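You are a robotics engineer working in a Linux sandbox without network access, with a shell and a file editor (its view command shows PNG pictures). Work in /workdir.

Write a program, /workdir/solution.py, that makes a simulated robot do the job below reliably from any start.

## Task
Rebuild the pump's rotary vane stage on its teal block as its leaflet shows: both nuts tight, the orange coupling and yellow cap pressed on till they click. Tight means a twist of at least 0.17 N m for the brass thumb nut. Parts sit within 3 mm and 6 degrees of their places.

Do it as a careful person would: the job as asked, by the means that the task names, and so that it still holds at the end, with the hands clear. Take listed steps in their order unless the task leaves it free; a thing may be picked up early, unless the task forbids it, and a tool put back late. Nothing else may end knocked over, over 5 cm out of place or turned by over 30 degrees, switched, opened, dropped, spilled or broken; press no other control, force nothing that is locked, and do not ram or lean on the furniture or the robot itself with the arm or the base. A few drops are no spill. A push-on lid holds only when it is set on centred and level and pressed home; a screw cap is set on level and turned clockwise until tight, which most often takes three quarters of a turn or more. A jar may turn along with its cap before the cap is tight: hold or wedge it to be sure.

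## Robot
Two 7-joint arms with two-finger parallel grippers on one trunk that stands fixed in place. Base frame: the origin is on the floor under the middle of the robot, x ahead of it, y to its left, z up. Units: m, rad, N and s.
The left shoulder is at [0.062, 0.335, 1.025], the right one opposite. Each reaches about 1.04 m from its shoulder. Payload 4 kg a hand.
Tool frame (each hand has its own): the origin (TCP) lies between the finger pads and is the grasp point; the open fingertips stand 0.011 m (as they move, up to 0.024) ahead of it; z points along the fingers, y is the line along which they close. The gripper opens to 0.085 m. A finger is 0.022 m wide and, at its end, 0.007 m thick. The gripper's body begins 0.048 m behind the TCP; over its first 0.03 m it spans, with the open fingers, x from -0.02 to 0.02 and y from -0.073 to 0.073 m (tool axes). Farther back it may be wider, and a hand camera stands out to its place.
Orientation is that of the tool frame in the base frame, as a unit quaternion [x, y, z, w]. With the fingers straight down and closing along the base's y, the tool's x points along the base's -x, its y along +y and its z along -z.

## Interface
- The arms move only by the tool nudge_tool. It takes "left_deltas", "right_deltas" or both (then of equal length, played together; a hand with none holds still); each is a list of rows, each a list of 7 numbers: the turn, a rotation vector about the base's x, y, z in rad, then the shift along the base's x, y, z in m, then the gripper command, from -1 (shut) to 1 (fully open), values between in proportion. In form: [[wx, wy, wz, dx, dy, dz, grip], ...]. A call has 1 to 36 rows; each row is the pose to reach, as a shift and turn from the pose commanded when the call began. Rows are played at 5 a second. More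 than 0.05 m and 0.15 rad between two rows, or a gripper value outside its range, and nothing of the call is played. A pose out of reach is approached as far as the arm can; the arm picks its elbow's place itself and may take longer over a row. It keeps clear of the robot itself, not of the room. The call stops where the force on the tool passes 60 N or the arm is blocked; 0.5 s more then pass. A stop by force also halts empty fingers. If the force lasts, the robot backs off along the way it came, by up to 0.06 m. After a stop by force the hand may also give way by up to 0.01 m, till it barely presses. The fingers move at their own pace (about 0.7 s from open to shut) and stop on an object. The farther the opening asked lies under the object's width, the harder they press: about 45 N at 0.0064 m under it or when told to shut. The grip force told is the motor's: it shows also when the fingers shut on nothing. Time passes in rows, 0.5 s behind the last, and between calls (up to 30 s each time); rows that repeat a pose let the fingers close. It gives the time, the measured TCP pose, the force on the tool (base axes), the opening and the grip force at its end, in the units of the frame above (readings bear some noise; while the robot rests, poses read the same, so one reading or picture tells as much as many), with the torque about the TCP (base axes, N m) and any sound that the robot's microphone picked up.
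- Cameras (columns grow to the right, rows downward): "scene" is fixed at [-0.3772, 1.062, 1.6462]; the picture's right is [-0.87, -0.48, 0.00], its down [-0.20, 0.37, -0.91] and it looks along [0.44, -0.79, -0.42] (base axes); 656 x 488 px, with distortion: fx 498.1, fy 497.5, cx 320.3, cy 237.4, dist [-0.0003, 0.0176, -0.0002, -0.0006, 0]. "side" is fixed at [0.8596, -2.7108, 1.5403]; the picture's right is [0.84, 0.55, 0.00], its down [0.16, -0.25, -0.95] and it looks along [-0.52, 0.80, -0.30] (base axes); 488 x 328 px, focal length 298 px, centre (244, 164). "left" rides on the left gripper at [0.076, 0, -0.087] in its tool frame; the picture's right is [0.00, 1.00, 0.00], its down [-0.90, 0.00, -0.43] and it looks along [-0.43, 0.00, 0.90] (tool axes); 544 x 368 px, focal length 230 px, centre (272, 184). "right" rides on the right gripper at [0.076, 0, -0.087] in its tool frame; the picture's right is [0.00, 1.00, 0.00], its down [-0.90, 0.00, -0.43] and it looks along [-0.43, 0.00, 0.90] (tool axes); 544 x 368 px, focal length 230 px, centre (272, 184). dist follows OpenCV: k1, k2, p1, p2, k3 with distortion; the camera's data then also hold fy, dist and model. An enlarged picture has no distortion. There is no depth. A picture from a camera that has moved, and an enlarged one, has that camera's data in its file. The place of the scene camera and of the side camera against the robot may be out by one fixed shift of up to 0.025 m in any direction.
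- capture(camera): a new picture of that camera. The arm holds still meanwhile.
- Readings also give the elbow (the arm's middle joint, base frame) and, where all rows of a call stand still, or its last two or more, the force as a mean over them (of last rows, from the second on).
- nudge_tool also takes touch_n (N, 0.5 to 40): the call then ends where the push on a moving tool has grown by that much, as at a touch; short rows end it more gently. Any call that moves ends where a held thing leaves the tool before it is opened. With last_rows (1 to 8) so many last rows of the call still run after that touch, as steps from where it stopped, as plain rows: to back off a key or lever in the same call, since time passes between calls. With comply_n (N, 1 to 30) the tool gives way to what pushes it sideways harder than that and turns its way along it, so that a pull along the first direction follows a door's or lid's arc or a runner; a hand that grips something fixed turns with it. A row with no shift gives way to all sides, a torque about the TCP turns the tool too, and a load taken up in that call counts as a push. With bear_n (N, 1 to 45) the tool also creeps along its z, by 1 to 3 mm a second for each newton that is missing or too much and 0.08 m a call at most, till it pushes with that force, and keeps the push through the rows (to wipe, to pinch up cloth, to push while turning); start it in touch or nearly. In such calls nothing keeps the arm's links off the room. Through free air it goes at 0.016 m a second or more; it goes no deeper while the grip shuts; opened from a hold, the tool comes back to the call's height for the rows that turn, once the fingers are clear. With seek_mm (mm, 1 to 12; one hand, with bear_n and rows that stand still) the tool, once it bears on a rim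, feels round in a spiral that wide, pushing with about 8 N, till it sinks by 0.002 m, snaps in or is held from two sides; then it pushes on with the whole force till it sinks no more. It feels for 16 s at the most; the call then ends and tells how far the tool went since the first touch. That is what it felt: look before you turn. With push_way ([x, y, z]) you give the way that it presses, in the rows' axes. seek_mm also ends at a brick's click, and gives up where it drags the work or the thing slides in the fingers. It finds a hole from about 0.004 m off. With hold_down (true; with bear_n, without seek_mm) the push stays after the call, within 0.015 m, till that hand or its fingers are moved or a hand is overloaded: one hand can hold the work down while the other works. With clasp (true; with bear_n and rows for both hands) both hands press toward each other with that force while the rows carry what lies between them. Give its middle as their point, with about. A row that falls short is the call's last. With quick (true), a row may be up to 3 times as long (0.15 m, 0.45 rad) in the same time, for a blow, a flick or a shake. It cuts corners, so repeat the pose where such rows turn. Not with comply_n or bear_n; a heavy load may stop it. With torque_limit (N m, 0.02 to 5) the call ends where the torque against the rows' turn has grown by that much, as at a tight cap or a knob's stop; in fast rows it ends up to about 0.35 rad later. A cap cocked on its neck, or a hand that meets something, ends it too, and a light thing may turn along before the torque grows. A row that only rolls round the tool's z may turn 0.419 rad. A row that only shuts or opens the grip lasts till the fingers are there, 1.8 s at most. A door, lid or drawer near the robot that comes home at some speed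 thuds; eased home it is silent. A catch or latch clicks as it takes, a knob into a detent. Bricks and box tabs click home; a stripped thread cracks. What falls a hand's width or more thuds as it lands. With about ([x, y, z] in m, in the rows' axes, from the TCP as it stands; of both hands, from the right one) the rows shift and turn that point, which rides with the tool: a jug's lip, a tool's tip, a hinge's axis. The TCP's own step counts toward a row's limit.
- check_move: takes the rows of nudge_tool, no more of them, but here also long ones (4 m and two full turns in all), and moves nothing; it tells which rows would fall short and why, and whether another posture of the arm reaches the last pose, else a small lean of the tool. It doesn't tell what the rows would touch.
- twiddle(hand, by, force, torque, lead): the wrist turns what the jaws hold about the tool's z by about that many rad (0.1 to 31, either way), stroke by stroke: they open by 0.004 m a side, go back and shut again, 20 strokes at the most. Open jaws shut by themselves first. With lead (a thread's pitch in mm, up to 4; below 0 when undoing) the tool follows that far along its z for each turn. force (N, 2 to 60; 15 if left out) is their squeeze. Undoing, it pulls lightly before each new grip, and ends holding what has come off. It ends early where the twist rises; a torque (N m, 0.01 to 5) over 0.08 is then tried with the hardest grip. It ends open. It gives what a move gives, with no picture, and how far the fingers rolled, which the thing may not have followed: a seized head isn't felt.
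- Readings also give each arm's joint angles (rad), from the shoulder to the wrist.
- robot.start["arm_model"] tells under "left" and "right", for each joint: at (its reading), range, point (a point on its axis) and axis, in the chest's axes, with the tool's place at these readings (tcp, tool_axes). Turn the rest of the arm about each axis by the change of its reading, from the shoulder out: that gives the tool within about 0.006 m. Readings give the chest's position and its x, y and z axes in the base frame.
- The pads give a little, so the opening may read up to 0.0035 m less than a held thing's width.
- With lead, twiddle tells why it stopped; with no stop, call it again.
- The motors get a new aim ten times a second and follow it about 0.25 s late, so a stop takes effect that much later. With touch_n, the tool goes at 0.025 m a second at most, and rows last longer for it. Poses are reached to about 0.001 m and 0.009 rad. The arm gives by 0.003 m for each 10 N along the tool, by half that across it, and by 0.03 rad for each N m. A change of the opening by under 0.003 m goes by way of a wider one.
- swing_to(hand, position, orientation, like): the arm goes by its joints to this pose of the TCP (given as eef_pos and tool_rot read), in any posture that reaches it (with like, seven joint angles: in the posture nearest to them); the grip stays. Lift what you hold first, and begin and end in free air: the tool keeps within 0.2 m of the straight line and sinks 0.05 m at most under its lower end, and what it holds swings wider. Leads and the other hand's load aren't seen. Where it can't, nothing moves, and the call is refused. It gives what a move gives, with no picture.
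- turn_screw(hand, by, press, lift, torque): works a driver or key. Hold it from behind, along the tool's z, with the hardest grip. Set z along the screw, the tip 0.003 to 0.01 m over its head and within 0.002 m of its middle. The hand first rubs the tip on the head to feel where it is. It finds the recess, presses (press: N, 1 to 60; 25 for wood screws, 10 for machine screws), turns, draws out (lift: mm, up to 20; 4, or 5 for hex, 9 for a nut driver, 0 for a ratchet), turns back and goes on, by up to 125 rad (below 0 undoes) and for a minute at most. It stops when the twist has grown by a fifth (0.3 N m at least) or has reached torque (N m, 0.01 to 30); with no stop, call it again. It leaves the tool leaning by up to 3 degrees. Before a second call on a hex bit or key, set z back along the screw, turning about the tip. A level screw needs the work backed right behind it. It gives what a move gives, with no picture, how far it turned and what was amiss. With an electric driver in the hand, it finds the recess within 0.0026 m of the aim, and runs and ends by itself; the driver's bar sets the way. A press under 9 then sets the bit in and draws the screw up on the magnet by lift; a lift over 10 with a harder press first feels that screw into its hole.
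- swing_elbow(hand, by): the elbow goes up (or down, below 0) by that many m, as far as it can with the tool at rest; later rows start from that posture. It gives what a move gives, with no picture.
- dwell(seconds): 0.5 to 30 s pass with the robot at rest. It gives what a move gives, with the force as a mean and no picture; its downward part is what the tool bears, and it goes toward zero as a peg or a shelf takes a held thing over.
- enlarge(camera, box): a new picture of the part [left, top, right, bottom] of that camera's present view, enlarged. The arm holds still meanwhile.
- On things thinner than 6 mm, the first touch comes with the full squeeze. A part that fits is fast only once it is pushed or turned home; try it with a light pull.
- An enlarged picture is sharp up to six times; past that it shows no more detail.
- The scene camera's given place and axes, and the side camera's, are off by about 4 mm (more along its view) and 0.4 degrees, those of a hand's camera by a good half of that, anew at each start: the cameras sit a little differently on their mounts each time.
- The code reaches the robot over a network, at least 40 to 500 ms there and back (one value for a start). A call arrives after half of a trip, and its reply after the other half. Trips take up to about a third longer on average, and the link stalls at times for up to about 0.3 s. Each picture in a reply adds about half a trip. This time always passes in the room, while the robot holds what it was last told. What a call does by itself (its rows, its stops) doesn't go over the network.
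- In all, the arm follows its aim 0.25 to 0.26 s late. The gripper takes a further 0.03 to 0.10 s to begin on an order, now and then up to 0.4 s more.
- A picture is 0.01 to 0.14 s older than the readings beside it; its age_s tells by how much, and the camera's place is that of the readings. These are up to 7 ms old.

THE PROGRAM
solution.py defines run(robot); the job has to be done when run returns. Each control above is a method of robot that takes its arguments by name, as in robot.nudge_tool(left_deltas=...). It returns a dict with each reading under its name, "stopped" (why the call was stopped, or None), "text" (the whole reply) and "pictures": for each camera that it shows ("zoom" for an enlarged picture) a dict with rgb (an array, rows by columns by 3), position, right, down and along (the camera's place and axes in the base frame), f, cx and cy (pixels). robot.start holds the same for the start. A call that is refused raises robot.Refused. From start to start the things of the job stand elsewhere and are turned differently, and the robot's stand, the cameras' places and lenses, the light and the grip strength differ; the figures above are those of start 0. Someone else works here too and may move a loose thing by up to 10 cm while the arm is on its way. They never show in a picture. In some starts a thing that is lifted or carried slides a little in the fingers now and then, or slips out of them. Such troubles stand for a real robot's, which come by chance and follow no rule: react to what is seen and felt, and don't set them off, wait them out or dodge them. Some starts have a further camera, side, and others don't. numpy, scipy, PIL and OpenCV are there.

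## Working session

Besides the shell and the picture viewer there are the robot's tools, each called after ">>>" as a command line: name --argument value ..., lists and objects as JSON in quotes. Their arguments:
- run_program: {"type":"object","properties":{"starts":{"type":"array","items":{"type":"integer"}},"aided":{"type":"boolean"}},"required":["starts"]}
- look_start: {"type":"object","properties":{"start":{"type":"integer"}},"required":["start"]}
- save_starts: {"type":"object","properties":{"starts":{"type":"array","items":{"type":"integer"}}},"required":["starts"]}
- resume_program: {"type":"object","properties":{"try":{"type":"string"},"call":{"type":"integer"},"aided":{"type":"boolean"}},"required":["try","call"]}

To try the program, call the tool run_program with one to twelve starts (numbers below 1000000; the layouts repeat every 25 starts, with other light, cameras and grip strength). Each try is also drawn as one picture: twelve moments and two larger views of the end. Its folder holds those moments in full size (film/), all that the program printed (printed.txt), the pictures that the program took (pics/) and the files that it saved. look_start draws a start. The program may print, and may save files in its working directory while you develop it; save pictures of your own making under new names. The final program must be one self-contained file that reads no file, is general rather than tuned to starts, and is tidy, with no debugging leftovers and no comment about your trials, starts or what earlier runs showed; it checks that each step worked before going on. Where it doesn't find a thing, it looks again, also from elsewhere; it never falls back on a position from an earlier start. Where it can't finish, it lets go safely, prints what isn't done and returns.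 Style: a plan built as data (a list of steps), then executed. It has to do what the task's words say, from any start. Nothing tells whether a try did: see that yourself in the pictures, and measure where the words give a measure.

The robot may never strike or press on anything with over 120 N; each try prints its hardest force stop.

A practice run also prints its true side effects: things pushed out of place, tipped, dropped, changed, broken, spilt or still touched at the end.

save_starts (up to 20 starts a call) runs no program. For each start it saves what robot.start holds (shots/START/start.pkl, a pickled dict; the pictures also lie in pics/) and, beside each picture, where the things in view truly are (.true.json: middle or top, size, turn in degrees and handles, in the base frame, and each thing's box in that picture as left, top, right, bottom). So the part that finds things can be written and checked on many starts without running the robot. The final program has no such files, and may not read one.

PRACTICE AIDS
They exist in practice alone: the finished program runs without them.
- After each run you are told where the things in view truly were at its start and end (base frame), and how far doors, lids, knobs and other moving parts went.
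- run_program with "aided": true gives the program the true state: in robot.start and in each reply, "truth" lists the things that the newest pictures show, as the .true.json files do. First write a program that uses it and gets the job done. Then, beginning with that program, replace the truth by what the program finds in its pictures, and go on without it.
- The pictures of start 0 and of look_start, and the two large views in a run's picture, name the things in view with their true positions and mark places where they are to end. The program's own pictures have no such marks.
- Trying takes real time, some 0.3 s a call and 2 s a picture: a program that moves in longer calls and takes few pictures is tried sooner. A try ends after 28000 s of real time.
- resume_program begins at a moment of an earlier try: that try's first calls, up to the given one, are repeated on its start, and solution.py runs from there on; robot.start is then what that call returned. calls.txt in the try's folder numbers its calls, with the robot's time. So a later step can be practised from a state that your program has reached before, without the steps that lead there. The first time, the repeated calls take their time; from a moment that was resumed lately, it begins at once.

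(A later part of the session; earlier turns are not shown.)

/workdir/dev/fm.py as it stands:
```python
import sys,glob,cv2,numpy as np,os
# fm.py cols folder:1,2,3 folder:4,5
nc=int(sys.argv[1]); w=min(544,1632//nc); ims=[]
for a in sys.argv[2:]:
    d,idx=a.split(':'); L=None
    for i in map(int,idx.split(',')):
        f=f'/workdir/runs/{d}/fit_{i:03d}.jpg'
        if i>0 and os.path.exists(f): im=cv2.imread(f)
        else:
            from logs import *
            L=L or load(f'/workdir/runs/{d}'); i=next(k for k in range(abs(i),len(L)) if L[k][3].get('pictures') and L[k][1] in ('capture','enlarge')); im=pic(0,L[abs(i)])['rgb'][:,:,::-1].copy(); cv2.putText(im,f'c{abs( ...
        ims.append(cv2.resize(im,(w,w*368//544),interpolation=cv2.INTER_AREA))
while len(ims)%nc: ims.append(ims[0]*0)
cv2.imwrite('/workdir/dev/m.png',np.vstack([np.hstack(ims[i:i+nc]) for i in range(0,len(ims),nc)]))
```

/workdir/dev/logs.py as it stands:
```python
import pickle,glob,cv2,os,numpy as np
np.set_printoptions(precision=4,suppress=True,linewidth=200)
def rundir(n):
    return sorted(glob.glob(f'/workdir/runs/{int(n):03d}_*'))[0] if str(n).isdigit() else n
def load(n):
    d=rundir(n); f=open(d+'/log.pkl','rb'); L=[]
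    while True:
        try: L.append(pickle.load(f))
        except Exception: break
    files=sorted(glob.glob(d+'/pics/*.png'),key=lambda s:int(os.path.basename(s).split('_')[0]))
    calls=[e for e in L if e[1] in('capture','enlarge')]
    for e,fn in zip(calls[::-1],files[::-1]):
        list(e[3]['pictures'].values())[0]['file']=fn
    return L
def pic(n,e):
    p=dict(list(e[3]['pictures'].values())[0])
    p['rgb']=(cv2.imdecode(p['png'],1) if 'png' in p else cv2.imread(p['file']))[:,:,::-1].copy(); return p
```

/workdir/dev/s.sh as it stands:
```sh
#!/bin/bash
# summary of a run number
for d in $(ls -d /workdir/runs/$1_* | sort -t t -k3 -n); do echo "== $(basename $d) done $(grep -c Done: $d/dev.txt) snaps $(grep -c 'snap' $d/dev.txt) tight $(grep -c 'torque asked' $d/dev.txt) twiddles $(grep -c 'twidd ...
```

>>> run_program --starts '[50,53,63,64,65,66,67,68,69,70,71,72]'

```text
start 50: the program ran to its end; ended at 1088 s after 423 calls; force stops 0; side effects: none; picture: runs/025_start50/film.png
truly, at the start (base frame, m): pump block middle [0.709, 0.118, 0.775], turned -139.0 degrees; pump stator middle [0.578, 0.249, 0.754], turned 57.0 degrees; slotted rotor middle [0.792, 0.043, 0.782], turned -39.0 degrees; pump vane middle [0.73, -0.034, 0.771], turned -39.0 degrees; pump vane middle [0.76, 0.003, 0.771], turned -39.0 degrees; stator cover middle [0.416, 0.201, 0.75], turned -74.0 degrees; inlet strainer middle [0.456, 0.323, 0.752], turned 111.0 degrees; exhaust poppet middle [0.699, -0.072, 0.757], turned -39.0 degrees; brass thumb nut middle [0.757, 0.298, 0.748], turned 121.0 degrees; brass thumb nut middle [0.67, 0.315, 0.748], turned 58.0 degrees; drive coupling middle [0.586, -0.052, 0.75], turned 88.0 degrees; exhaust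 cap middle [0.521, 0.07, 0.755], turned -154.0 degrees; rotary vane stage leaflet middle [0.887, 0.396, 0.873], turned -48.0 degrees
truly, at the end (base frame, m): pump block middle [0.709, 0.118, 0.775], turned -139.0 degrees; pump stator middle [0.71, 0.118, 0.778], turned 41.0 degrees; stator cover middle [0.71, 0.118, 0.802], turned -139.0 degrees; inlet strainer middle [0.778, 0.177, 0.76], turned 61.0 degrees; brass thumb nut middle [0.673, 0.086, 0.808], turned -150.0 degrees; exhaust cap middle [0.642, 0.058, 0.779], turned -172.0 degrees

start 53: the program ran to its end; ended at 1194 s after 465 calls; force stops 0; side effects: none; picture: runs/025_start53/film.png
truly, at the start (base frame, m): pump block middle [0.604, 0.221, 0.775], turned -45.0 degrees; pump stator middle [0.495, 0.394, 0.754], turned 150.0 degrees; slotted rotor middle [0.793, 0.127, 0.782], turned -58.0 degrees; pump vane middle [0.709, 0.074, 0.771], turned -58.0 degrees; pump vane middle [0.749, 0.099, 0.771], turned -58.0 degrees; stator cover middle [0.347, 0.216, 0.75], turned 54.0 degrees; inlet strainer middle [0.41, 0.364, 0.752], turned 141.0 degrees; exhaust poppet middle [0.668, 0.048, 0.757], turned -58.0 degrees; brass thumb nut middle [0.533, 0.109, 0.748], turned -106.0 degrees; brass thumb nut middle [0.433, 0.141, 0.748], turned 60.0 degrees; drive coupling middle [0.713, 0.305, 0.75], turned 10.0 degrees; exhaust cap middle [0.479, 0.206, 0.755], turned -49.0 degrees
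truly, at the end (base frame, m): pump block middle [0.604, 0.221, 0.775], turned -45.0 degrees; pump stator middle [0.603, 0.221, 0.778], turned 135.0 degrees; slotted rotor middle [0.605, 0.223, 0.788], turned -44.0 degrees; stator cover middle [0.604, 0.221, 0.802], turned -45.0 degrees; inlet strainer middle [0.54, 0.284, 0.76], turned 126.0 degrees; exhaust poppet middle [0.667, 0.158, 0.776], turned -30.0 degrees; brass thumb nut middle [0.638, 0.187, 0.808], turned -117.0 degrees; brass thumb nut middle [0.57, 0.255, 0.808], turned 54.0 degrees; drive coupling middle [0.605, 0.223, 0.823], turned 26.0 degrees; exhaust cap middle [0.667, 0.158, 0.779], turned -49.0 degrees

start 63: the program ran to its end; ended at 821 s after 346 calls; force stops 0; side effects: none; picture: runs/025_start63/film.png
truly, at the start (base frame, m): pump block middle [0.582, 0.205, 0.775], turned -93.0 degrees; pump stator middle [0.503, 0.397, 0.754], turned 109.0 degrees; slotted rotor middle [0.736, 0.135, 0.782], turned -46.0 degrees; pump vane middle [0.665, 0.065, 0.771], turned -46.0 degrees; pump vane middle [0.698, 0.098, 0.771], turned -46.0 degrees; stator cover middle [0.34, 0.226, 0.75], turned -16.0 degrees; inlet strainer middle [0.481, 0.076, 0.752], turned 29.0 degrees; exhaust poppet middle [0.629, 0.031, 0.757], turned -46.0 degrees; brass thumb nut middle [0.525, 0.047, 0.748], turned -92.0 degrees; brass thumb nut middle [0.817, 0.015, 0.748], turned 31.0 degrees; drive coupling middle [0.421, 0.278, 0.75], turned -146.0 degrees; exhaust cap middle [0.44, 0.112, 0.755], turned -117.0 degrees; funnel lid middle [0.732, -0.173, 0.753], turned -45.0 degrees; rotary vane stage leaflet middle [0.752, 0.42, 0.873], turned -49.0 degrees; funnel cup middle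 [0.767, -0.06, 0.774], turned -45.0 degrees; rotor stand middle [0.682, 0.083, 0.753], turned -46.0 degrees
truly, at the end (base frame, m): pump block middle [0.583, 0.205, 0.775], turned -93.0 degrees; pump stator middle [0.583, 0.205, 0.778], turned 87.0 degrees; stator cover middle [0.583, 0.205, 0.802], turned -93.0 degrees; inlet strainer middle [0.587, 0.295, 0.76], turned -4.0 degrees; brass thumb nut middle [0.58, 0.157, 0.808], turned -113.0 degrees; brass thumb nut middle [0.585, 0.253, 0.808], turned 50.0 degrees; drive coupling middle [0.584, 0.205, 0.823], turned -149.0 degrees; exhaust cap middle [0.578, 0.115, 0.779], turned -136.0 degrees; door lever middle [0.538, 0.907, 1.021], turned to -0.0 degrees (shut 0.0, open 40.0)
truly, parts that move: door lever turns from 0 (shut) to 40 (open) degrees: -0 at the start, -0 to -0 on the way, -0 at the end

start 64: the program ran to its end; ended at 848 s after 389 calls; force stops 0; side effects: none; picture: runs/025_start64/film.png
truly, at the start (base frame, m): pump block middle [0.59, -0.216, 0.775], turned 87.0 degrees; pump stator middle [0.633, -0.022, 0.754], turned -5.0 degrees; slotted rotor middle [0.659, -0.444, 0.782], turned -93.0 degrees; pump vane middle [0.561, -0.44, 0.771], turned -93.0 degrees; pump vane middle [0.608, -0.442, 0.771], turned -93.0 degrees; stator cover middle [0.406, -0.177, 0.75], turned 166.0 degrees; inlet strainer middle [0.34, -0.276, 0.752], turned -165.0 degrees; exhaust poppet middle [0.512, -0.437, 0.757], turned -93.0 degrees; brass thumb nut middle [0.49, -0.303, 0.748], turned 109.0 degrees; brass thumb nut middle [0.676, -0.215, 0.748], turned 27.0 degrees; drive coupling middle [0.424, -0.348, 0.75], turned -113.0 degrees; exhaust cap middle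 [0.663, -0.362, 0.755], turned -83.0 degrees; funnel cup middle [0.5, -0.535, 0.774], turned -90.0 degrees; side-arm flask middle [0.591, -0.603, 0.792], turned 60.0 degrees; rubber bung middle [0.47, -0.625, 0.751], turned -90.0 degrees; funnel lid middle [0.395, -0.59, 0.753], turned -90.0 degrees
truly, at the end (base frame, m): pump block middle [0.59, -0.216, 0.775], turned 87.0 degrees; pump stator middle [0.59, -0.216, 0.778], turned 86.0 degrees; slotted rotor middle [0.588, -0.215, 0.788], turned 88.0 degrees; pump vane middle [0.588, -0.202, 0.777], turned 88.0 degrees; pump vane middle [0.587, -0.23, 0.777], turned -93.0 degrees; stator cover middle [0.59, -0.215, 0.802], turned 87.0 degrees; inlet strainer middle [0.586, -0.306, 0.76], turned -95.0 degrees; exhaust poppet middle [0.596, -0.126, 0.776], turned -36.0 degrees; brass thumb nut middle [0.588, -0.264, 0.808], turned 112.0 degrees; brass thumb nut middle [0.593, -0.168, 0.808], turned 25.0 degrees; drive coupling middle [0.588, -0.215, 0.823], turned -102.0 degrees; exhaust cap middle [0.596, -0.126, 0.779], turned 34.0 degrees; funnel lid middle [0.395, -0.59, 0.753], turned -90.0 degrees; funnel cup middle [0.5, -0.535, 0.774], turned -90.0 degrees; rubber bung middle [0.47, -0.625, 0.751], turned -90.0 degrees; side-arm flask middle [0.591, -0.603, 0.792], turned 60.0 degrees

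start 65: the program ran to its end; ended at 927 s after 434 calls; force stops 0; side effects: none; picture: runs/025_start65/film.png
truly, at the start (base frame, m): pump block middle [0.554, 0.109, 0.775], turned 20.0 degrees; pump stator middle [0.487, 0.262, 0.754], turned 64.0 degrees; slotted rotor middle [0.781, -0.04, 0.782], turned -42.0 degrees; pump vane middle [0.715, -0.114, 0.771], turned -42.0 degrees; pump vane middle [0.746, -0.079, 0.771], turned -42.0 degrees; stator cover middle [0.409, 0.011, 0.75], turned -42.0 degrees; inlet strainer middle [0.608, -0.252, 0.752], turned 24.0 degrees; exhaust poppet middle [0.683, -0.151, 0.757], turned -42.0 degrees; brass thumb nut middle [0.756, 0.02, 0.748], turned -61.0 degrees; brass thumb nut middle [0.408, 0.174, 0.748], turned 167.0 degrees; drive coupling middle [0.656, -0.065, 0.75], turned 13.0 degrees; exhaust cap middle [0.53, -0.102, 0.755], turned -26.0 degrees; rotary vane stage leaflet middle [0.828, 0.221, 0.873], turned -51.0 degrees
truly, at the end (base frame, m): pump block middle [0.554, 0.109, 0.775], turned 20.0 degrees; pump stator middle [0.554, 0.109, 0.778], turned 20.0 degrees; slotted rotor middle [0.553, 0.112, 0.788], turned 19.0 degrees; stator cover middle [0.554, 0.11, 0.802], turned 20.0 degrees; inlet strainer middle [0.469, 0.079, 0.76], turned 59.0 degrees; exhaust poppet middle [0.638, 0.14, 0.776], turned -8.0 degrees; brass thumb nut middle [0.509, 0.093, 0.808], turned -63.0 degrees; brass thumb nut middle [0.599, 0.125, 0.808], turned 114.0 degrees; drive coupling middle [0.553, 0.112, 0.823], turned 18.0 degrees; exhaust cap middle [0.639, 0.139, 0.779], turned 100.0 degrees; door middle [0.334, 0.97, 0.999], turned to 0.0 degrees (shut 0.0, open 100.0)
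truly, parts that move: door turns from 0 (shut) to 100 (open) degrees: 0 at the start, 0 to 0 on the way, 0 at the end

start 66: the program ran to its end; ended at 894 s after 365 calls; force stops 0; side effects: none; picture: runs/025_start66/film.png
truly, at the start (base frame, m): pump block middle [0.508, 0.212, 0.775], turned 145.0 degrees; pump stator middle [0.613, 0.287, 0.754], turned 133.0 degrees; slotted rotor middle [0.766, 0.061, 0.782], turned -53.0 degrees; pump vane middle [0.687, 0.001, 0.771], turned -53.0 degrees; pump vane middle [0.725, 0.029, 0.771], turned -53.0 degrees; stator cover middle [0.348, 0.148, 0.75], turned -54.0 degrees; inlet strainer middle [0.523, -0.032, 0.752], turned 137.0 degrees; exhaust poppet middle [0.648, -0.028, 0.757], turned -53.0 degrees; brass thumb nut middle [0.491, 0.05, 0.748], turned 22.0 degrees; brass thumb nut middle [0.332, 0.289, 0.748], turned -28.0 degrees; drive coupling middle [0.435, 0.027, 0.75], turned -55.0 degrees; exhaust cap middle [0.705, 0.209, 0.755], turned -88.0 degrees; rotary vane stage leaflet middle [0.772, 0.425, 0.873], turned -43.0 degrees; rotor stand middle [0.707, 0.016, 0.753], turned -53.0 degrees
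truly, at the end (base frame, m): pump block middle [0.508, 0.212, 0.775], turned 145.0 degrees; pump stator middle [0.507, 0.211, 0.778], turned 145.0 degrees; slotted rotor middle [0.507, 0.209, 0.788], turned -35.0 degrees; pump vane middle [0.493, 0.219, 0.777], turned -32.0 degrees; pump vane middle [0.518, 0.202, 0.777], turned 145.0 degrees; stator cover middle [0.508, 0.212, 0.802], turned 145.0 degrees; inlet strainer middle [0.582, 0.159, 0.76], turned 147.0 degrees; exhaust poppet middle [0.435, 0.263, 0.776], turned -33.0 degrees; brass thumb nut middle [0.469, 0.239, 0.808], turned 8.0 degrees; brass thumb nut middle [0.547, 0.184, 0.808], turned -114.0 degrees; drive coupling middle [0.507, 0.209, 0.823], turned -76.0 degrees; exhaust cap middle [0.434, 0.264, 0.779], turned -94.0 degrees; door lever middle [0.538, 0.907, 1.021], turned to -0.0 degrees (shut 0.0, open 40.0)
truly, parts that move: door lever turns from 0 (shut) to 40 (open) degrees: -0 at the start, -0 to -0 on the way, -0 at the end

start 67: the program ran to its end; ended at 978 s after 364 calls; force stops 0; side effects: none; picture: runs/025_start67/film.png
truly, at the start (base frame, m): pump block middle [0.497, -0.254, 0.775], turned -97.0 degrees; pump stator middle [0.615, -0.228, 0.754], turned 99.0 degrees; slotted rotor middle [0.63, -0.453, 0.782], turned -74.0 degrees; pump vane middle [0.534, -0.48, 0.771], turned -74.0 degrees; pump vane middle [0.58, -0.467, 0.771], turned -74.0 degrees; stator cover middle [0.572, -0.06, 0.75], turned -151.0 degrees; inlet strainer middle [0.371, -0.459, 0.752], turned -66.0 degrees; exhaust poppet middle [0.487, -0.493, 0.757], turned -74.0 degrees; brass thumb nut middle [0.369, -0.124, 0.748], turned 159.0 degrees; brass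 thumb nut middle [0.276, -0.266, 0.748], turned -111.0 degrees; drive coupling middle [0.279, -0.49, 0.75], turned -134.0 degrees; exhaust cap middle [0.371, -0.208, 0.755], turned -101.0 degrees; funnel cup middle [0.45, -0.585, 0.774], turned -90.0 degrees; side-arm flask middle [0.541, -0.653, 0.792], turned 60.0 degrees; rubber bung middle [0.42, -0.675, 0.751], turned -90.0 degrees; funnel lid middle [0.345, -0.64, 0.753], turned -90.0 degrees
truly, at the end (base frame, m): pump block middle [0.497, -0.254, 0.775], turned -97.0 degrees; pump stator middle [0.498, -0.254, 0.778], turned 82.0 degrees; slotted rotor middle [0.5, -0.255, 0.788], turned -95.0 degrees; pump vane middle [0.501, -0.24, 0.777], turned 83.0 degrees; pump vane middle [0.498, -0.27, 0.777], turned 84.0 degrees; stator cover middle [0.497, -0.255, 0.802], turned -98.0 degrees; inlet strainer middle [0.51, -0.165, 0.76], turned 16.0 degrees; brass thumb nut middle [0.491, -0.302, 0.808], turned 109.0 degrees; brass thumb nut middle [0.504, -0.207, 0.808], turned -15.0 degrees; drive coupling middle [0.5, -0.255, 0.824], turned -19.0 degrees; exhaust cap middle [0.486, -0.344, 0.779], turned -147.0 degrees; funnel cup middle [0.45, -0.585, 0.774], turned -90.0 degrees; funnel lid middle [0.345, -0.64, 0.753], turned -90.0 degrees; rubber bung middle [0.42, -0.675, 0.751], turned -90.0 degrees; side-arm flask middle [0.541, -0.653, 0.792], turned 60.0 degrees; rotor stand middle [0.558, -0.473, 0.753], turned -74.0 degrees

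start 68: the program ran to its end; ended at 799 s after 320 calls; force stops 0; side effects: none; picture: runs/025_start68/film.png
truly, at the start (base frame, m): pump block middle [0.627, 0.162, 0.775], turned -141.0 degrees; pump stator middle [0.513, 0.262, 0.754], turned 154.0 degrees; slotted rotor middle [0.752, 0.134, 0.782], turned -47.0 degrees; pump vane middle [0.714, 0.099, 0.771], turned -47.0 degrees; stator cover middle [0.36, 0.178, 0.75], turned -53.0 degrees; inlet strainer middle [0.545, -0.031, 0.752], turned 28.0 degrees; exhaust poppet middle [0.644, 0.034, 0.757], turned -47.0 degrees; brass thumb nut middle [0.434, 0.055, 0.748], turned 162.0 degrees; brass thumb nut middle [0.567, 0.324, 0.748], turned -171.0 degrees; drive coupling middle [0.83, 0.056, 0.75], turned 136.0 degrees; exhaust cap middle [0.68, -0.101, 0.755], turned -104.0 degrees; rotary vane stage leaflet middle [0.75, 0.416, 0.873], turned -43.0 degrees; funnel lid middle [0.732, -0.173, 0.753], turned -45.0 degrees; rotor stand middle [0.698, 0.084, 0.753], turned -47.0 degrees; funnel cup middle [0.767, -0.06, 0.774], turned -45.0 degrees
truly, at the end (base frame, m): pump block middle [0.627, 0.162, 0.775], turned -141.0 degrees; pump stator middle [0.627, 0.161, 0.778], turned -141.0 degrees; slotted rotor middle [0.629, 0.16, 0.788], turned 39.0 degrees; pump vane middle [0.64, 0.168, 0.777], turned 39.0 degrees; pump vane middle [0.618, 0.151, 0.777], turned 39.0 degrees; stator cover middle [0.628, 0.162, 0.802], turned -141.0 degrees; inlet strainer middle [0.698, 0.217, 0.76], turned 51.0 degrees; exhaust poppet middle [0.558, 0.105, 0.776], turned -21.0 degrees; brass thumb nut middle [0.665, 0.192, 0.808], turned 160.0 degrees; brass thumb nut middle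 [0.59, 0.132, 0.808], turned 139.0 degrees; drive coupling middle [0.629, 0.16, 0.824], turned 126.0 degrees; exhaust cap middle [0.557, 0.105, 0.779], turned -140.0 degrees

start 69: the program ran to its end; ended at 1186 s after 513 calls; force stops 0; side effects: none; picture: runs/025_start69/film.png
truly, at the start (base frame, m): pump block middle [0.475, -0.258, 0.775], turned -93.0 degrees; pump stator middle [0.511, -0.049, 0.754], turned -92.0 degrees; slotted rotor middle [0.523, -0.462, 0.782], turned -94.0 degrees; pump vane middle [0.424, -0.456, 0.771], turned -94.0 degrees; pump vane middle [0.471, -0.458, 0.771], turned -94.0 degrees; stator cover middle [0.358, -0.082, 0.75], turned -104.0 degrees; inlet strainer middle [0.361, 0.023, 0.752], turned 75.0 degrees; exhaust poppet middle [0.375, -0.452, 0.757], turned -94.0 degrees; brass thumb nut middle [0.339, -0.195, 0.748], turned -27.0 degrees; brass thumb nut middle [0.617, -0.345, 0.748], turned 155.0 degrees; drive coupling middle [0.597, -0.111, 0.75], turned -25.0 degrees; exhaust cap middle [0.349, -0.324, 0.755], turned -97.0 degrees; funnel cup middle [0.45, -0.535, 0.774], turned -90.0 degrees; rubber bung middle [0.42, -0.625, 0.751], turned -90.0 degrees; funnel lid middle [0.345, -0.59, 0.753], turned -90.0 degrees; side-arm flask middle [0.541, -0.603, 0.792], turned 60.0 degrees
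truly, at the end (base frame, m): pump block middle [0.475, -0.258, 0.775], turned -93.0 degrees; pump stator middle [0.475, -0.258, 0.778], turned -92.0 degrees; slotted rotor middle [0.478, -0.258, 0.788], turned -92.0 degrees; stator cover middle [0.476, -0.258, 0.802], turned -93.0 degrees; inlet strainer middle [0.48, -0.168, 0.76], turned 132.0 degrees; brass thumb nut middle [0.473, -0.306, 0.808], turned -165.0 degrees; brass thumb nut middle [0.478, -0.21, 0.808], turned -145.0 degrees; drive coupling middle [0.478, -0.258, 0.823], turned -28.0 degrees; exhaust cap middle [0.471, -0.348, 0.779], turned 152.0 degrees; funnel cup middle [0.45, -0.535, 0.774], turned -90.0 degrees; funnel lid middle [0.345, -0.59, 0.753], turned -90.0 degrees; rubber bung middle [0.42, -0.625, 0.751], turned -90.0 degrees; rotor stand middle [0.449, -0.457, 0.753], turned -93.0 degrees; side-arm flask middle [0.541, -0.603, 0.792], turned 60.0 degrees; flask weight ring middle [0.47, -0.74, 0.753], turned -90.0 degrees

start 70: the program ran to its end; ended at 917 s after 355 calls; force stops 0; side effects: none; picture: runs/025_start70/film.png
truly, at the start (base frame, m): pump block middle [0.578, 0.095, 0.775], turned -43.0 degrees; pump stator middle [0.524, 0.31, 0.754], turned -27.0 degrees; slotted rotor middle [0.766, 0.018, 0.782], turned -36.0 degrees; pump vane middle [0.708, -0.063, 0.771], turned -36.0 degrees; pump vane middle [0.736, -0.024, 0.771], turned -36.0 degrees; stator cover middle [0.329, 0.109, 0.75], turned -12.0 degrees; inlet strainer middle [0.6, 0.219, 0.752], turned -63.0 degrees; exhaust poppet middle [0.679, -0.102, 0.757], turned -36.0 degrees; brass thumb nut middle [0.476, 0.007, 0.748], turned 4.0 degrees; brass thumb nut middle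 [0.551, 0.009, 0.748], turned 152.0 degrees; drive coupling middle [0.67, 0.199, 0.75], turned 101.0 degrees; exhaust cap middle [0.42, 0.06, 0.755], turned -122.0 degrees; rotary vane stage leaflet middle [0.798, 0.316, 0.873], turned -48.0 degrees; rotor stand middle [0.723, -0.042, 0.753], turned -36.0 degrees; funnel cup middle [0.767, -0.131, 0.774], turned -45.0 degrees
truly, at the end (base frame, m): pump block middle [0.578, 0.095, 0.775], turned -43.0 degrees; pump stator middle [0.578, 0.095, 0.778], turned -43.0 degrees; stator cover middle [0.577, 0.095, 0.802], turned -43.0 degrees; inlet strainer middle [0.511, 0.156, 0.76], turned -76.0 degrees; brass thumb nut middle [0.543, 0.128, 0.808], turned -5.0 degrees; brass thumb nut middle [0.613, 0.062, 0.808], turned 126.0 degrees; drive coupling middle [0.579, 0.096, 0.823], turned 104.0 degrees; exhaust cap middle [0.643, 0.033, 0.779], turned -121.0 degrees; door lever middle [0.538, 0.837, 1.021], turned to -0.0 degrees (shut 0.0, open 40.0)
truly, parts that move: door lever turns from 0 (shut) to 40 (open) degrees: -0 at the start, -0 to -0 on the way, -0 at the end

start 71: the program ran to its end; ended at 952 s after 375 calls; force stops 0; side effects: none; picture: runs/025_start71/film.png
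truly, at the start (base frame, m): pump block middle [0.619, -0.027, 0.775], turned -70.0 degrees; pump stator middle [0.421, -0.038, 0.754], turned 133.0 degrees; slotted rotor middle [0.765, -0.144, 0.782], turned -42.0 degrees; pump vane middle [0.698, -0.217, 0.771], turned -42.0 degrees; pump vane middle [0.73, -0.182, 0.771], turned -42.0 degrees; stator cover middle [0.473, 0.09, 0.75], turned -119.0 degrees; inlet strainer middle [0.573, 0.245, 0.752], turned 133.0 degrees; exhaust poppet middle [0.665, -0.253, 0.757], turned -42.0 degrees; brass thumb nut middle [0.512, -0.188, 0.748], turned -98.0 degrees; brass thumb nut middle [0.367, 0.098, 0.748], turned 72.0 degrees; drive coupling middle [0.675, 0.084, 0.75], turned 73.0 degrees; exhaust cap middle [0.761, 0.007, 0.755], turned 26.0 degrees; rotor stand middle [0.715, -0.198, 0.753], turned -42.0 degrees; rotary vane stage leaflet middle [0.882, 0.195, 0.873], turned -44.0 degrees; funnel cup middle [0.803, -0.237, 0.774], turned -45.0 degrees; funnel lid middle [0.767, -0.35, 0.753], turned -45.0 degrees
truly, at the end (base frame, m): pump block middle [0.619, -0.027, 0.775], turned -70.0 degrees; pump stator middle [0.619, -0.027, 0.778], turned -71.0 degrees; slotted rotor middle [0.621, -0.026, 0.788], turned -69.0 degrees; pump vane middle [0.617, -0.014, 0.777], turned 110.0 degrees; pump vane middle [0.626, -0.039, 0.777], turned 110.0 degrees; stator cover middle [0.619, -0.027, 0.802], turned -71.0 degrees; inlet strainer middle [0.589, 0.058, 0.76], turned -162.0 degrees; exhaust poppet middle [0.65, -0.112, 0.776], turned -70.0 degrees; brass thumb nut middle [0.635, -0.072, 0.808], turned -122.0 degrees; brass thumb nut middle [0.603, 0.018, 0.808], turned 174.0 degrees; drive coupling middle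 [0.621, -0.026, 0.824], turned 47.0 degrees; exhaust cap middle [0.649, -0.112, 0.779], turned 90.0 degrees; door lever middle [0.573, 0.731, 1.021], turned to -0.0 degrees (shut 0.0, open 40.0); door middle [0.369, 0.935, 0.999], turned to 0.0 degrees (shut 0.0, open 100.0)
truly, parts that move: door lever turns from 0 (shut) to 40 (open) degrees: -0 at the start, -0 to -0 on the way, -0 at the end; door turns from 0 (shut) to 100 (open) degrees: 0 at the start, 0 to 0 on the way, 0 at the end

start 72: the program ran to its end; ended at 417 s after 202 calls; force stops 0; side effects: none; picture: runs/025_start72/film.png
truly, at the start (base frame, m): pump block middle [0.644, -0.01, 0.775], turned -44.0 degrees; pump stator middle [0.642, 0.186, 0.754], turned -47.0 degrees; slotted rotor middle [0.848, -0.079, 0.782], turned -55.0 degrees; pump vane middle [0.767, -0.136, 0.771], turned -55.0 degrees; stator cover middle [0.417, 0.017, 0.75], turned -110.0 degrees; inlet strainer middle [0.496, 0.223, 0.752], turned 132.0 degrees; exhaust poppet middle [0.727, -0.164, 0.757], turned -55.0 degrees; brass thumb nut middle [0.497, 0.144, 0.748], turned 176.0 degrees; brass thumb nut middle [0.657, -0.187, 0.748], turned 121.0 degrees; drive coupling middle [0.631, -0.115, 0.75], turned -31.0 degrees; exhaust cap middle [0.489, -0.08, 0.755], turned 116.0 degrees; funnel lid middle [0.803, -0.315, 0.753], turned -45.0 degrees; funnel cup middle [0.838, -0.202, 0.774], turned -45.0 degrees; rotary vane stage leaflet middle [0.84, 0.285, 0.873], turned -43.0 degrees; rotor stand middle [0.787, -0.122, 0.753], turned -55.0 degrees; rubber bung middle [0.88, -0.286, 0.751], turned -45.0 degrees
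truly, at the end (base frame, m): pump block middle [0.644, -0.01, 0.775], turned -44.0 degrees; pump stator middle [0.648, 0.101, 0.754], turned -44.0 degrees; slotted rotor middle [0.848, -0.079, 0.782], turned -55.0 degrees; stator cover middle [0.417, 0.017, 0.75], turned -110.0 degrees; inlet strainer middle [0.496, 0.223, 0.752], turned 132.0 degrees; exhaust poppet middle [0.727, -0.164, 0.757], turned -55.0 degrees; brass thumb nut middle [0.497, 0.144, 0.748], turned 176.0 degrees; brass thumb nut middle [0.657, -0.187, 0.748], turned 121.0 degrees; drive coupling middle [0.631, -0.115, 0.75], turned -31.0 degrees; exhaust cap middle [0.489, -0.08, 0.755], turned 116.0 degrees; door lever middle [0.609, 0.766, 1.021], turned to -0.0 degrees (shut 0.0, open 40.0)
truly, parts that move: door lever turns from 0 (shut) to 40 (open) degrees: -0 at the start, -0 to -0 on the way, -0 at the end
```

```bash
cd /workdir; dev/s.sh 025
```

```text
== 025_start50 done 11 snaps 2 tight 2 twiddles 6 seeks 2 [423 t1087] END cpu 134.8
[66 t137] Not seen so far: cover
[163 t313] SETDOWN vane [570. 120. 740.65] yaw 150.0 tilt 0.0
[209 t398] EXAMINE cover [415.8 200.78 740.65] yaw -73.9 tilt 0.0
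[213 t413] the cover does not show where it was
[224 t437] EXAMINE cover [470.07 125.95 740.65] yaw -74.5 tilt 0.0
== 025_start53 done 11 snaps 2 tight 2 twiddles 6 seeks 1 [465 t1193] END cpu 144.9
[68 t112] HOLD False [-0.56 -0.04 2.89] [0.03 -0.06 0.49] q=0.98 0.0579
[136 t220] the vane has slipped out of the fingers
[156 t260] EXAMINE vane [789.19 32.47 742.66] yaw -45.4 tilt 90.0
[172 t306] the vane cannot be reached: the hand touched something beside it
[192 t351] EXAMINE vane [788.43 32.26 741.76] yaw -45.3 tilt 89.4
[195 t368] the vane cannot be reached: the hand touched something beside it
[212 t412] EXAMINE vane [788.16 31.88 741.86] yaw -45.3 tilt 89.3
[229 t456] SETDOWN vane [465. 135. 739.26] yaw -150.0 tilt 0.0
[308 t604] EXAMINE thumb nut [406.26 196.04 739.26] yaw -0.5 tilt 0.0
== 025_start63 done 11 snaps 2 tight 2 twiddles 6 seeks 1 [346 t821] END cpu 57.661
== 025_start64 done 11 snaps 2 tight 2 twiddles 6 seeks 0 [389 t848] END cpu 74.538
[125 t167] the vane has slipped out of the fingers
[144 t194] EXAMINE vane [536.98 -488.62 747.24] yaw 6.3 tilt 90.0
[158 t229] SETDOWN vane [540. -360. 740.75] yaw 60.0 tilt 0.0
[217 t300] HOLD False [-1.68 0.04 2.38] [-0. -2.7 0.] q=0.88 0.0232
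[317 t749] EXAMINE strainer [340.4 -275.42 740.87] yaw -0.0 tilt 0.7
== 025_start65 done 11 snaps 2 tight 2 twiddles 6 seeks 1 [434 t927] END cpu 109.87
[74 t98] HOLD False [-2.32 0.15 4.48] [0.11 -0.31 -1.33] q=0.64 0.0096
[157 t211] the cover has slipped out of the fingers
[172 t232] EXAMINE cover [413.3 9.78 739.83] yaw -47.3 tilt 0.0
[225 t306] EXAMINE thumb nut [754.91 19.65 739.9] yaw 0.0 tilt 0.5
[397 t871] the cap does not show where it was
[407 t885] EXAMINE cap [471.22 -167.84 739.83] yaw -3.5 tilt 0.0
== 025_start66 done 11 snaps 2 tight 2 twiddles 6 seeks 1 [365 t894] END cpu 60.444
== 025_start67 done 11 snaps 2 tight 2 twiddles 6 seeks 1 [364 t978] END cpu 66.738
[329 t907] the cap does not show where it was
[339 t928] EXAMINE cap [353.34 -254.82 739.88] yaw 3.8 tilt 0.0
== 025_start68 done 11 snaps 2 tight 2 twiddles 6 seeks 1 [320 t799] END cpu 48.910
[190 t438] HOLD False [-0.62 -0.02 4.59] [0.02 -0.31 0.] q=0.92 0.023
== 025_start69 done 11 snaps 2 tight 2 twiddles 6 seeks 0 [513 t1186] END cpu 149.5
[92 t154] the vane has slipped out of the fingers
[112 t183] EXAMINE vane [471.47 -457.61 758.05] yaw 84.1 tilt 0.0
[167 t275] the cover has slipped out of the fingers
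[179 t304] EXAMINE cover [359.38 -81. 740.44] yaw -105.3 tilt 0.0
[232 t396] EXAMINE thumb nut [340.02 -195.37 740.47] yaw -0.0 tilt 0.3
[381 t952] the poppet has slipped out of the fingers
[395 t972] EXAMINE poppet [363.61 -445.07 765.36] yaw 92.0 tilt 88.8
[406 t1000] the poppet has slipped out of the fingers
[441 t1045] EXAMINE poppet [367.07 -399.88 747.86] yaw -164.4 tilt 89.9
[461 t1088] EXAMINE poppet [596.57 -217.79 747.88] yaw -59.5 tilt 90.0
[461 t1088] SETDOWN poppet [596.57 -217.79 747.88] yaw -59.5 tilt 90.0
== 025_start70 done 11 snaps 2 tight 2 twiddles 6 seeks 1 [355 t917] END cpu 54.437
== 025_start71 done 11 snaps 2 tight 2 twiddles 6 seeks 1 [375 t952] END cpu 74.374
[53 t90] the stator has slipped out of the fingers
[68 t122] EXAMINE stator [439.56 -21.59 740.41] yaw 132.7 tilt 0.0
== 025_start72 done 0 snaps 0 tight 0 twiddles 0 seeks 0 [202 t417] END cpu 211.85
[51 t88] the stator does not show where it was
[70 t125] EXAMINE stator [648.29 101.74 740.03] yaw 135.8 tilt 0.0
[70 t125] the stator lies where no hand gets at it
[88 t165] EXAMINE stator [648.34 101.65 740.03] yaw 135.8 tilt 0.0
[88 t165] the stator lies where no hand gets at it
[106 t204] EXAMINE stator [647.98 101.66 740.03] yaw 135.8 tilt 0.0
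[106 t204] the stator lies where no hand gets at it
[124 t243] EXAMINE stator [648.31 101.63 740.03] yaw 135.8 tilt 0.0
[124 t243] the stator lies where no hand gets at it
[144 t283] EXAMINE stator [648.34 101.69 740.03] yaw 135.8 tilt 0.0
[144 t283] the stator lies where no hand gets at it
[162 t323] EXAMINE stator [648.05 101.65 740.03] yaw 135.8 tilt 0.0
[162 t323] the stator lies where no hand gets at it
[183 t364] EXAMINE stator [648.3 101.53 740.03] yaw 135.8 tilt 0.0
[183 t364] the stator lies where no hand gets at it
[201 t402] EXAMINE stator [648.17 101.6 740.03] yaw 135.8 tilt 0.0
[201 t402] the stator lies where no hand gets at it
[201 t402] Gave up: Trouble('9 tries did not do it')
[201 t402] Not done: stator over the studs; rotor into the stator; first vane into its slot; second vane into its slot; cover on, red dot to red dot; 
```

```bash
cd /workdir; ls runs/025_start72 | head -80 | tr '\n' ' '; python dev/fm.py 2 025_start72:68,70,-68,-70; cat dev/off.py; cat dev/t6.py
```

```text
calls.txt dev.txt film film.png fit_006.jpg fit_007.jpg fit_009.jpg fit_011.jpg fit_013.jpg fit_015.jpg fit_017.jpg fit_022.jpg fit_023.jpg fit_024.jpg fit_025.jpg fit_026.jpg fit_027.jpg fit_028.jpg fit_029.jpg fit_030.jpg fit_031.jpg fit_032.jpg fit_033.jpg fit_034.jpg fit_035.jpg fit_036.jpg fit_039.jpg fit_041.jpg fit_043.jpg fit_045.jpg fit_047.jpg fit_049.jpg fit_051.jpg fit_056.jpg fit_057.jpg fit_058.jpg fit_059.jpg fit_060.jpg fit_061.jpg fit_062.jpg fit_063.jpg fit_064.jpg fit_065.jpg fit_066.jpg fit_070.jpg fit_075.jpg fit_076.jpg fit_077.jpg fit_078.jpg fit_079.jpg fit_080.jpg fit_081.jpg fit_082.jpg fit_083.jpg fit_084.jpg fit_088.jpg fit_093.jpg fit_094.jpg fit_095.jpg fit_096.jpg fit_097.jpg fit_098.jpg fit_099.jpg fit_100.jpg fit_101.jpg fit_102.jpg fit_106.jpg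 fit_111.jpg fit_112.jpg fit_113.jpg fit_114.jpg fit_115.jpg fit_116.jpg fit_117.jpg fit_118.jpg fit_119.jpg fit_120.jpg fit_124.jpg fit_129.jpg fit_130.jpg import sys,glob,pickle,json; sys.path.insert(0,'/workdir/dev')
from logs import *
import types
M=types.ModuleType('sol'); sys.modules['sol']=M
exec(compile(''.join(open(f).read() for f in sorted(glob.glob('/workdir/src/*.py'))),'/workdir/dev/_all.py','exec'),M.__dict__)
open('/workdir/dev/_all.py','w').write(''.join(open(f).read() for f in sorted(glob.glob('/workdir/src/*.py'))))
globals().update({k:v for k,v in M.__dict__.items() if not k.startswith('__')})
NAMES={'pump block':BLOCK,'pump stator':STATOR,'slotted rotor':ROTOR,'pump vane':VANE,'stator cover':COVER,'inlet strainer':STRAINER,'exhaust poppet':POPPET,'brass thumb nut':NUT,'drive coupling':COUPLING,'exhaust cap':CAP,'rotor stand':STAND}
class Fake:
    def __init__(s,start): s.start=start
def start(s): return pickle.load(open(f'/workdir/shots/{s}/start.pkl','rb'))
def truths(s):
    from lay import things
    return [Thing(NAMES[t['name']],yawed(t['yaw']*DEG,(*t['centre'][:2],t['foot_top_z'][0]))) for t in things(s) if t['name'] in NAMES]
class Past:
    """a logged run; at(n) gives the fitter and view as they were at picture n"""
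    def __init__(s,run):
        s.L=load('/workdir/runs/'+run)
        p=f'/workdir/runs/{run}/snaps.pkl'
        if os.path.exists(p):
            s.S={}; f=open(p,'rb')
            while True:
                try: n,v=pickle.load(f); s.S[n]=v
                except Exception: break
            c=None
            for v in s.S.values(): c=v['clutter']=c if v['clutter'] is None else v['clutter']
        else: s.S=pickle.load(open(f'/workdir/dev/tmp/{run}/snaps.pkl','rb'))
    def at(s,n):
        S=s.S[n]; f=Fitter(Fake(s.L[0][3]|{'pictures':{k:v|{'rgb':cv2.imdecode(v['png'],1)} for k,v in s.L[0][3]['pictures'].items()}}),PLAN); b=f.bench
        for t,(name,t_pose,fitted,last) in zip(b.things,S['things']):
            assert t.kind.name==name; t.pose,t.fitted,t.last_seen=t_pose,fitted,last
        b.table,b.clutter,b.ground=S['table'],S['clutter'],S['ground']
        arm=b.arms[S['side']=='right']; arm.mount=S['mount']; arm.hold=S['hold']; arm.load=None if S['load'] is None else b.things[S['load']]
        for a in b.arms: a.reply=[e[3] for e in s.L[:n] if 'left_eef_pos' in e[3]][-1]; a.rebase(); a.calibrated=True
        view=View(pic(0,s.L[n]),arm); arm.view=lambda *a: view
        return f,arm,view
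# offline planning test: every step on every layout, and fallen parts
from off import *
import time
rng=np.random.default_rng(0)
for s in map(int,sys.argv[2:]):
    f=Fitter(Fake(start(s)),PLAN); b=f.bench; b.table=0.74; T=truths(s); out=[]; t0=time.time()
    for t in b.things:
        m=[u for u in T if u.kind is t.kind]
        if m: t.pose=m[0].pose; T.remove(m[0]); b.ground.append(t.middle[:2])
    for st in PLAN:
        t=b.loose(st.kind)[0]
        if t.pose is not None:
          home=t.pose
          for fall in ([None] if sys.argv[1]=='n' else st.kind.falls):
            if fall:
                t.pose=home; p=(*Thing(t.kind,(b.free_places(t,UPRIGHT,b.arms[rng.integers(2)])+[home])[0]).middle[:2],0.74); t.pose=yawed(rng.uniform(0,6.28),p)@t.kind.rest(fall)
            r=st.kind.name[-5:]+(str(fall[0]) if fall else '')+':'
            for k in range(4):
                try: arm,g,fl=f.next_move(st,t)
                except Trouble: r+='FAIL'; break
                r+=f"{arm.side[0]}{180-tilt_of(t.pose@g.tool)/DEG:.0f}"
                if fl: break
                fl,t.pose=next((fl,p) for fl in t.kind.landings if (p:=f.best_goal(arm,inverse(g.tool),g.width,f.on_table(t,fl,arm),0.002,b.clearance(t))[1]) is not None); r+=f'>{fl[0]}>'
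                if fl in t.kind.topples: t.pose=yawed(bearing(t.pose[:,2]),(*t.middle[:2],.74))@t.kind.rest(t.kind.falls[0] if fl[0]>90 else UPRIGHT)
            out.append(r)
        t.pose=f.place_of(st); t.fitted=True
    print(s,*out,f'{time.time()-t0:.0f}s',flush=True)
```

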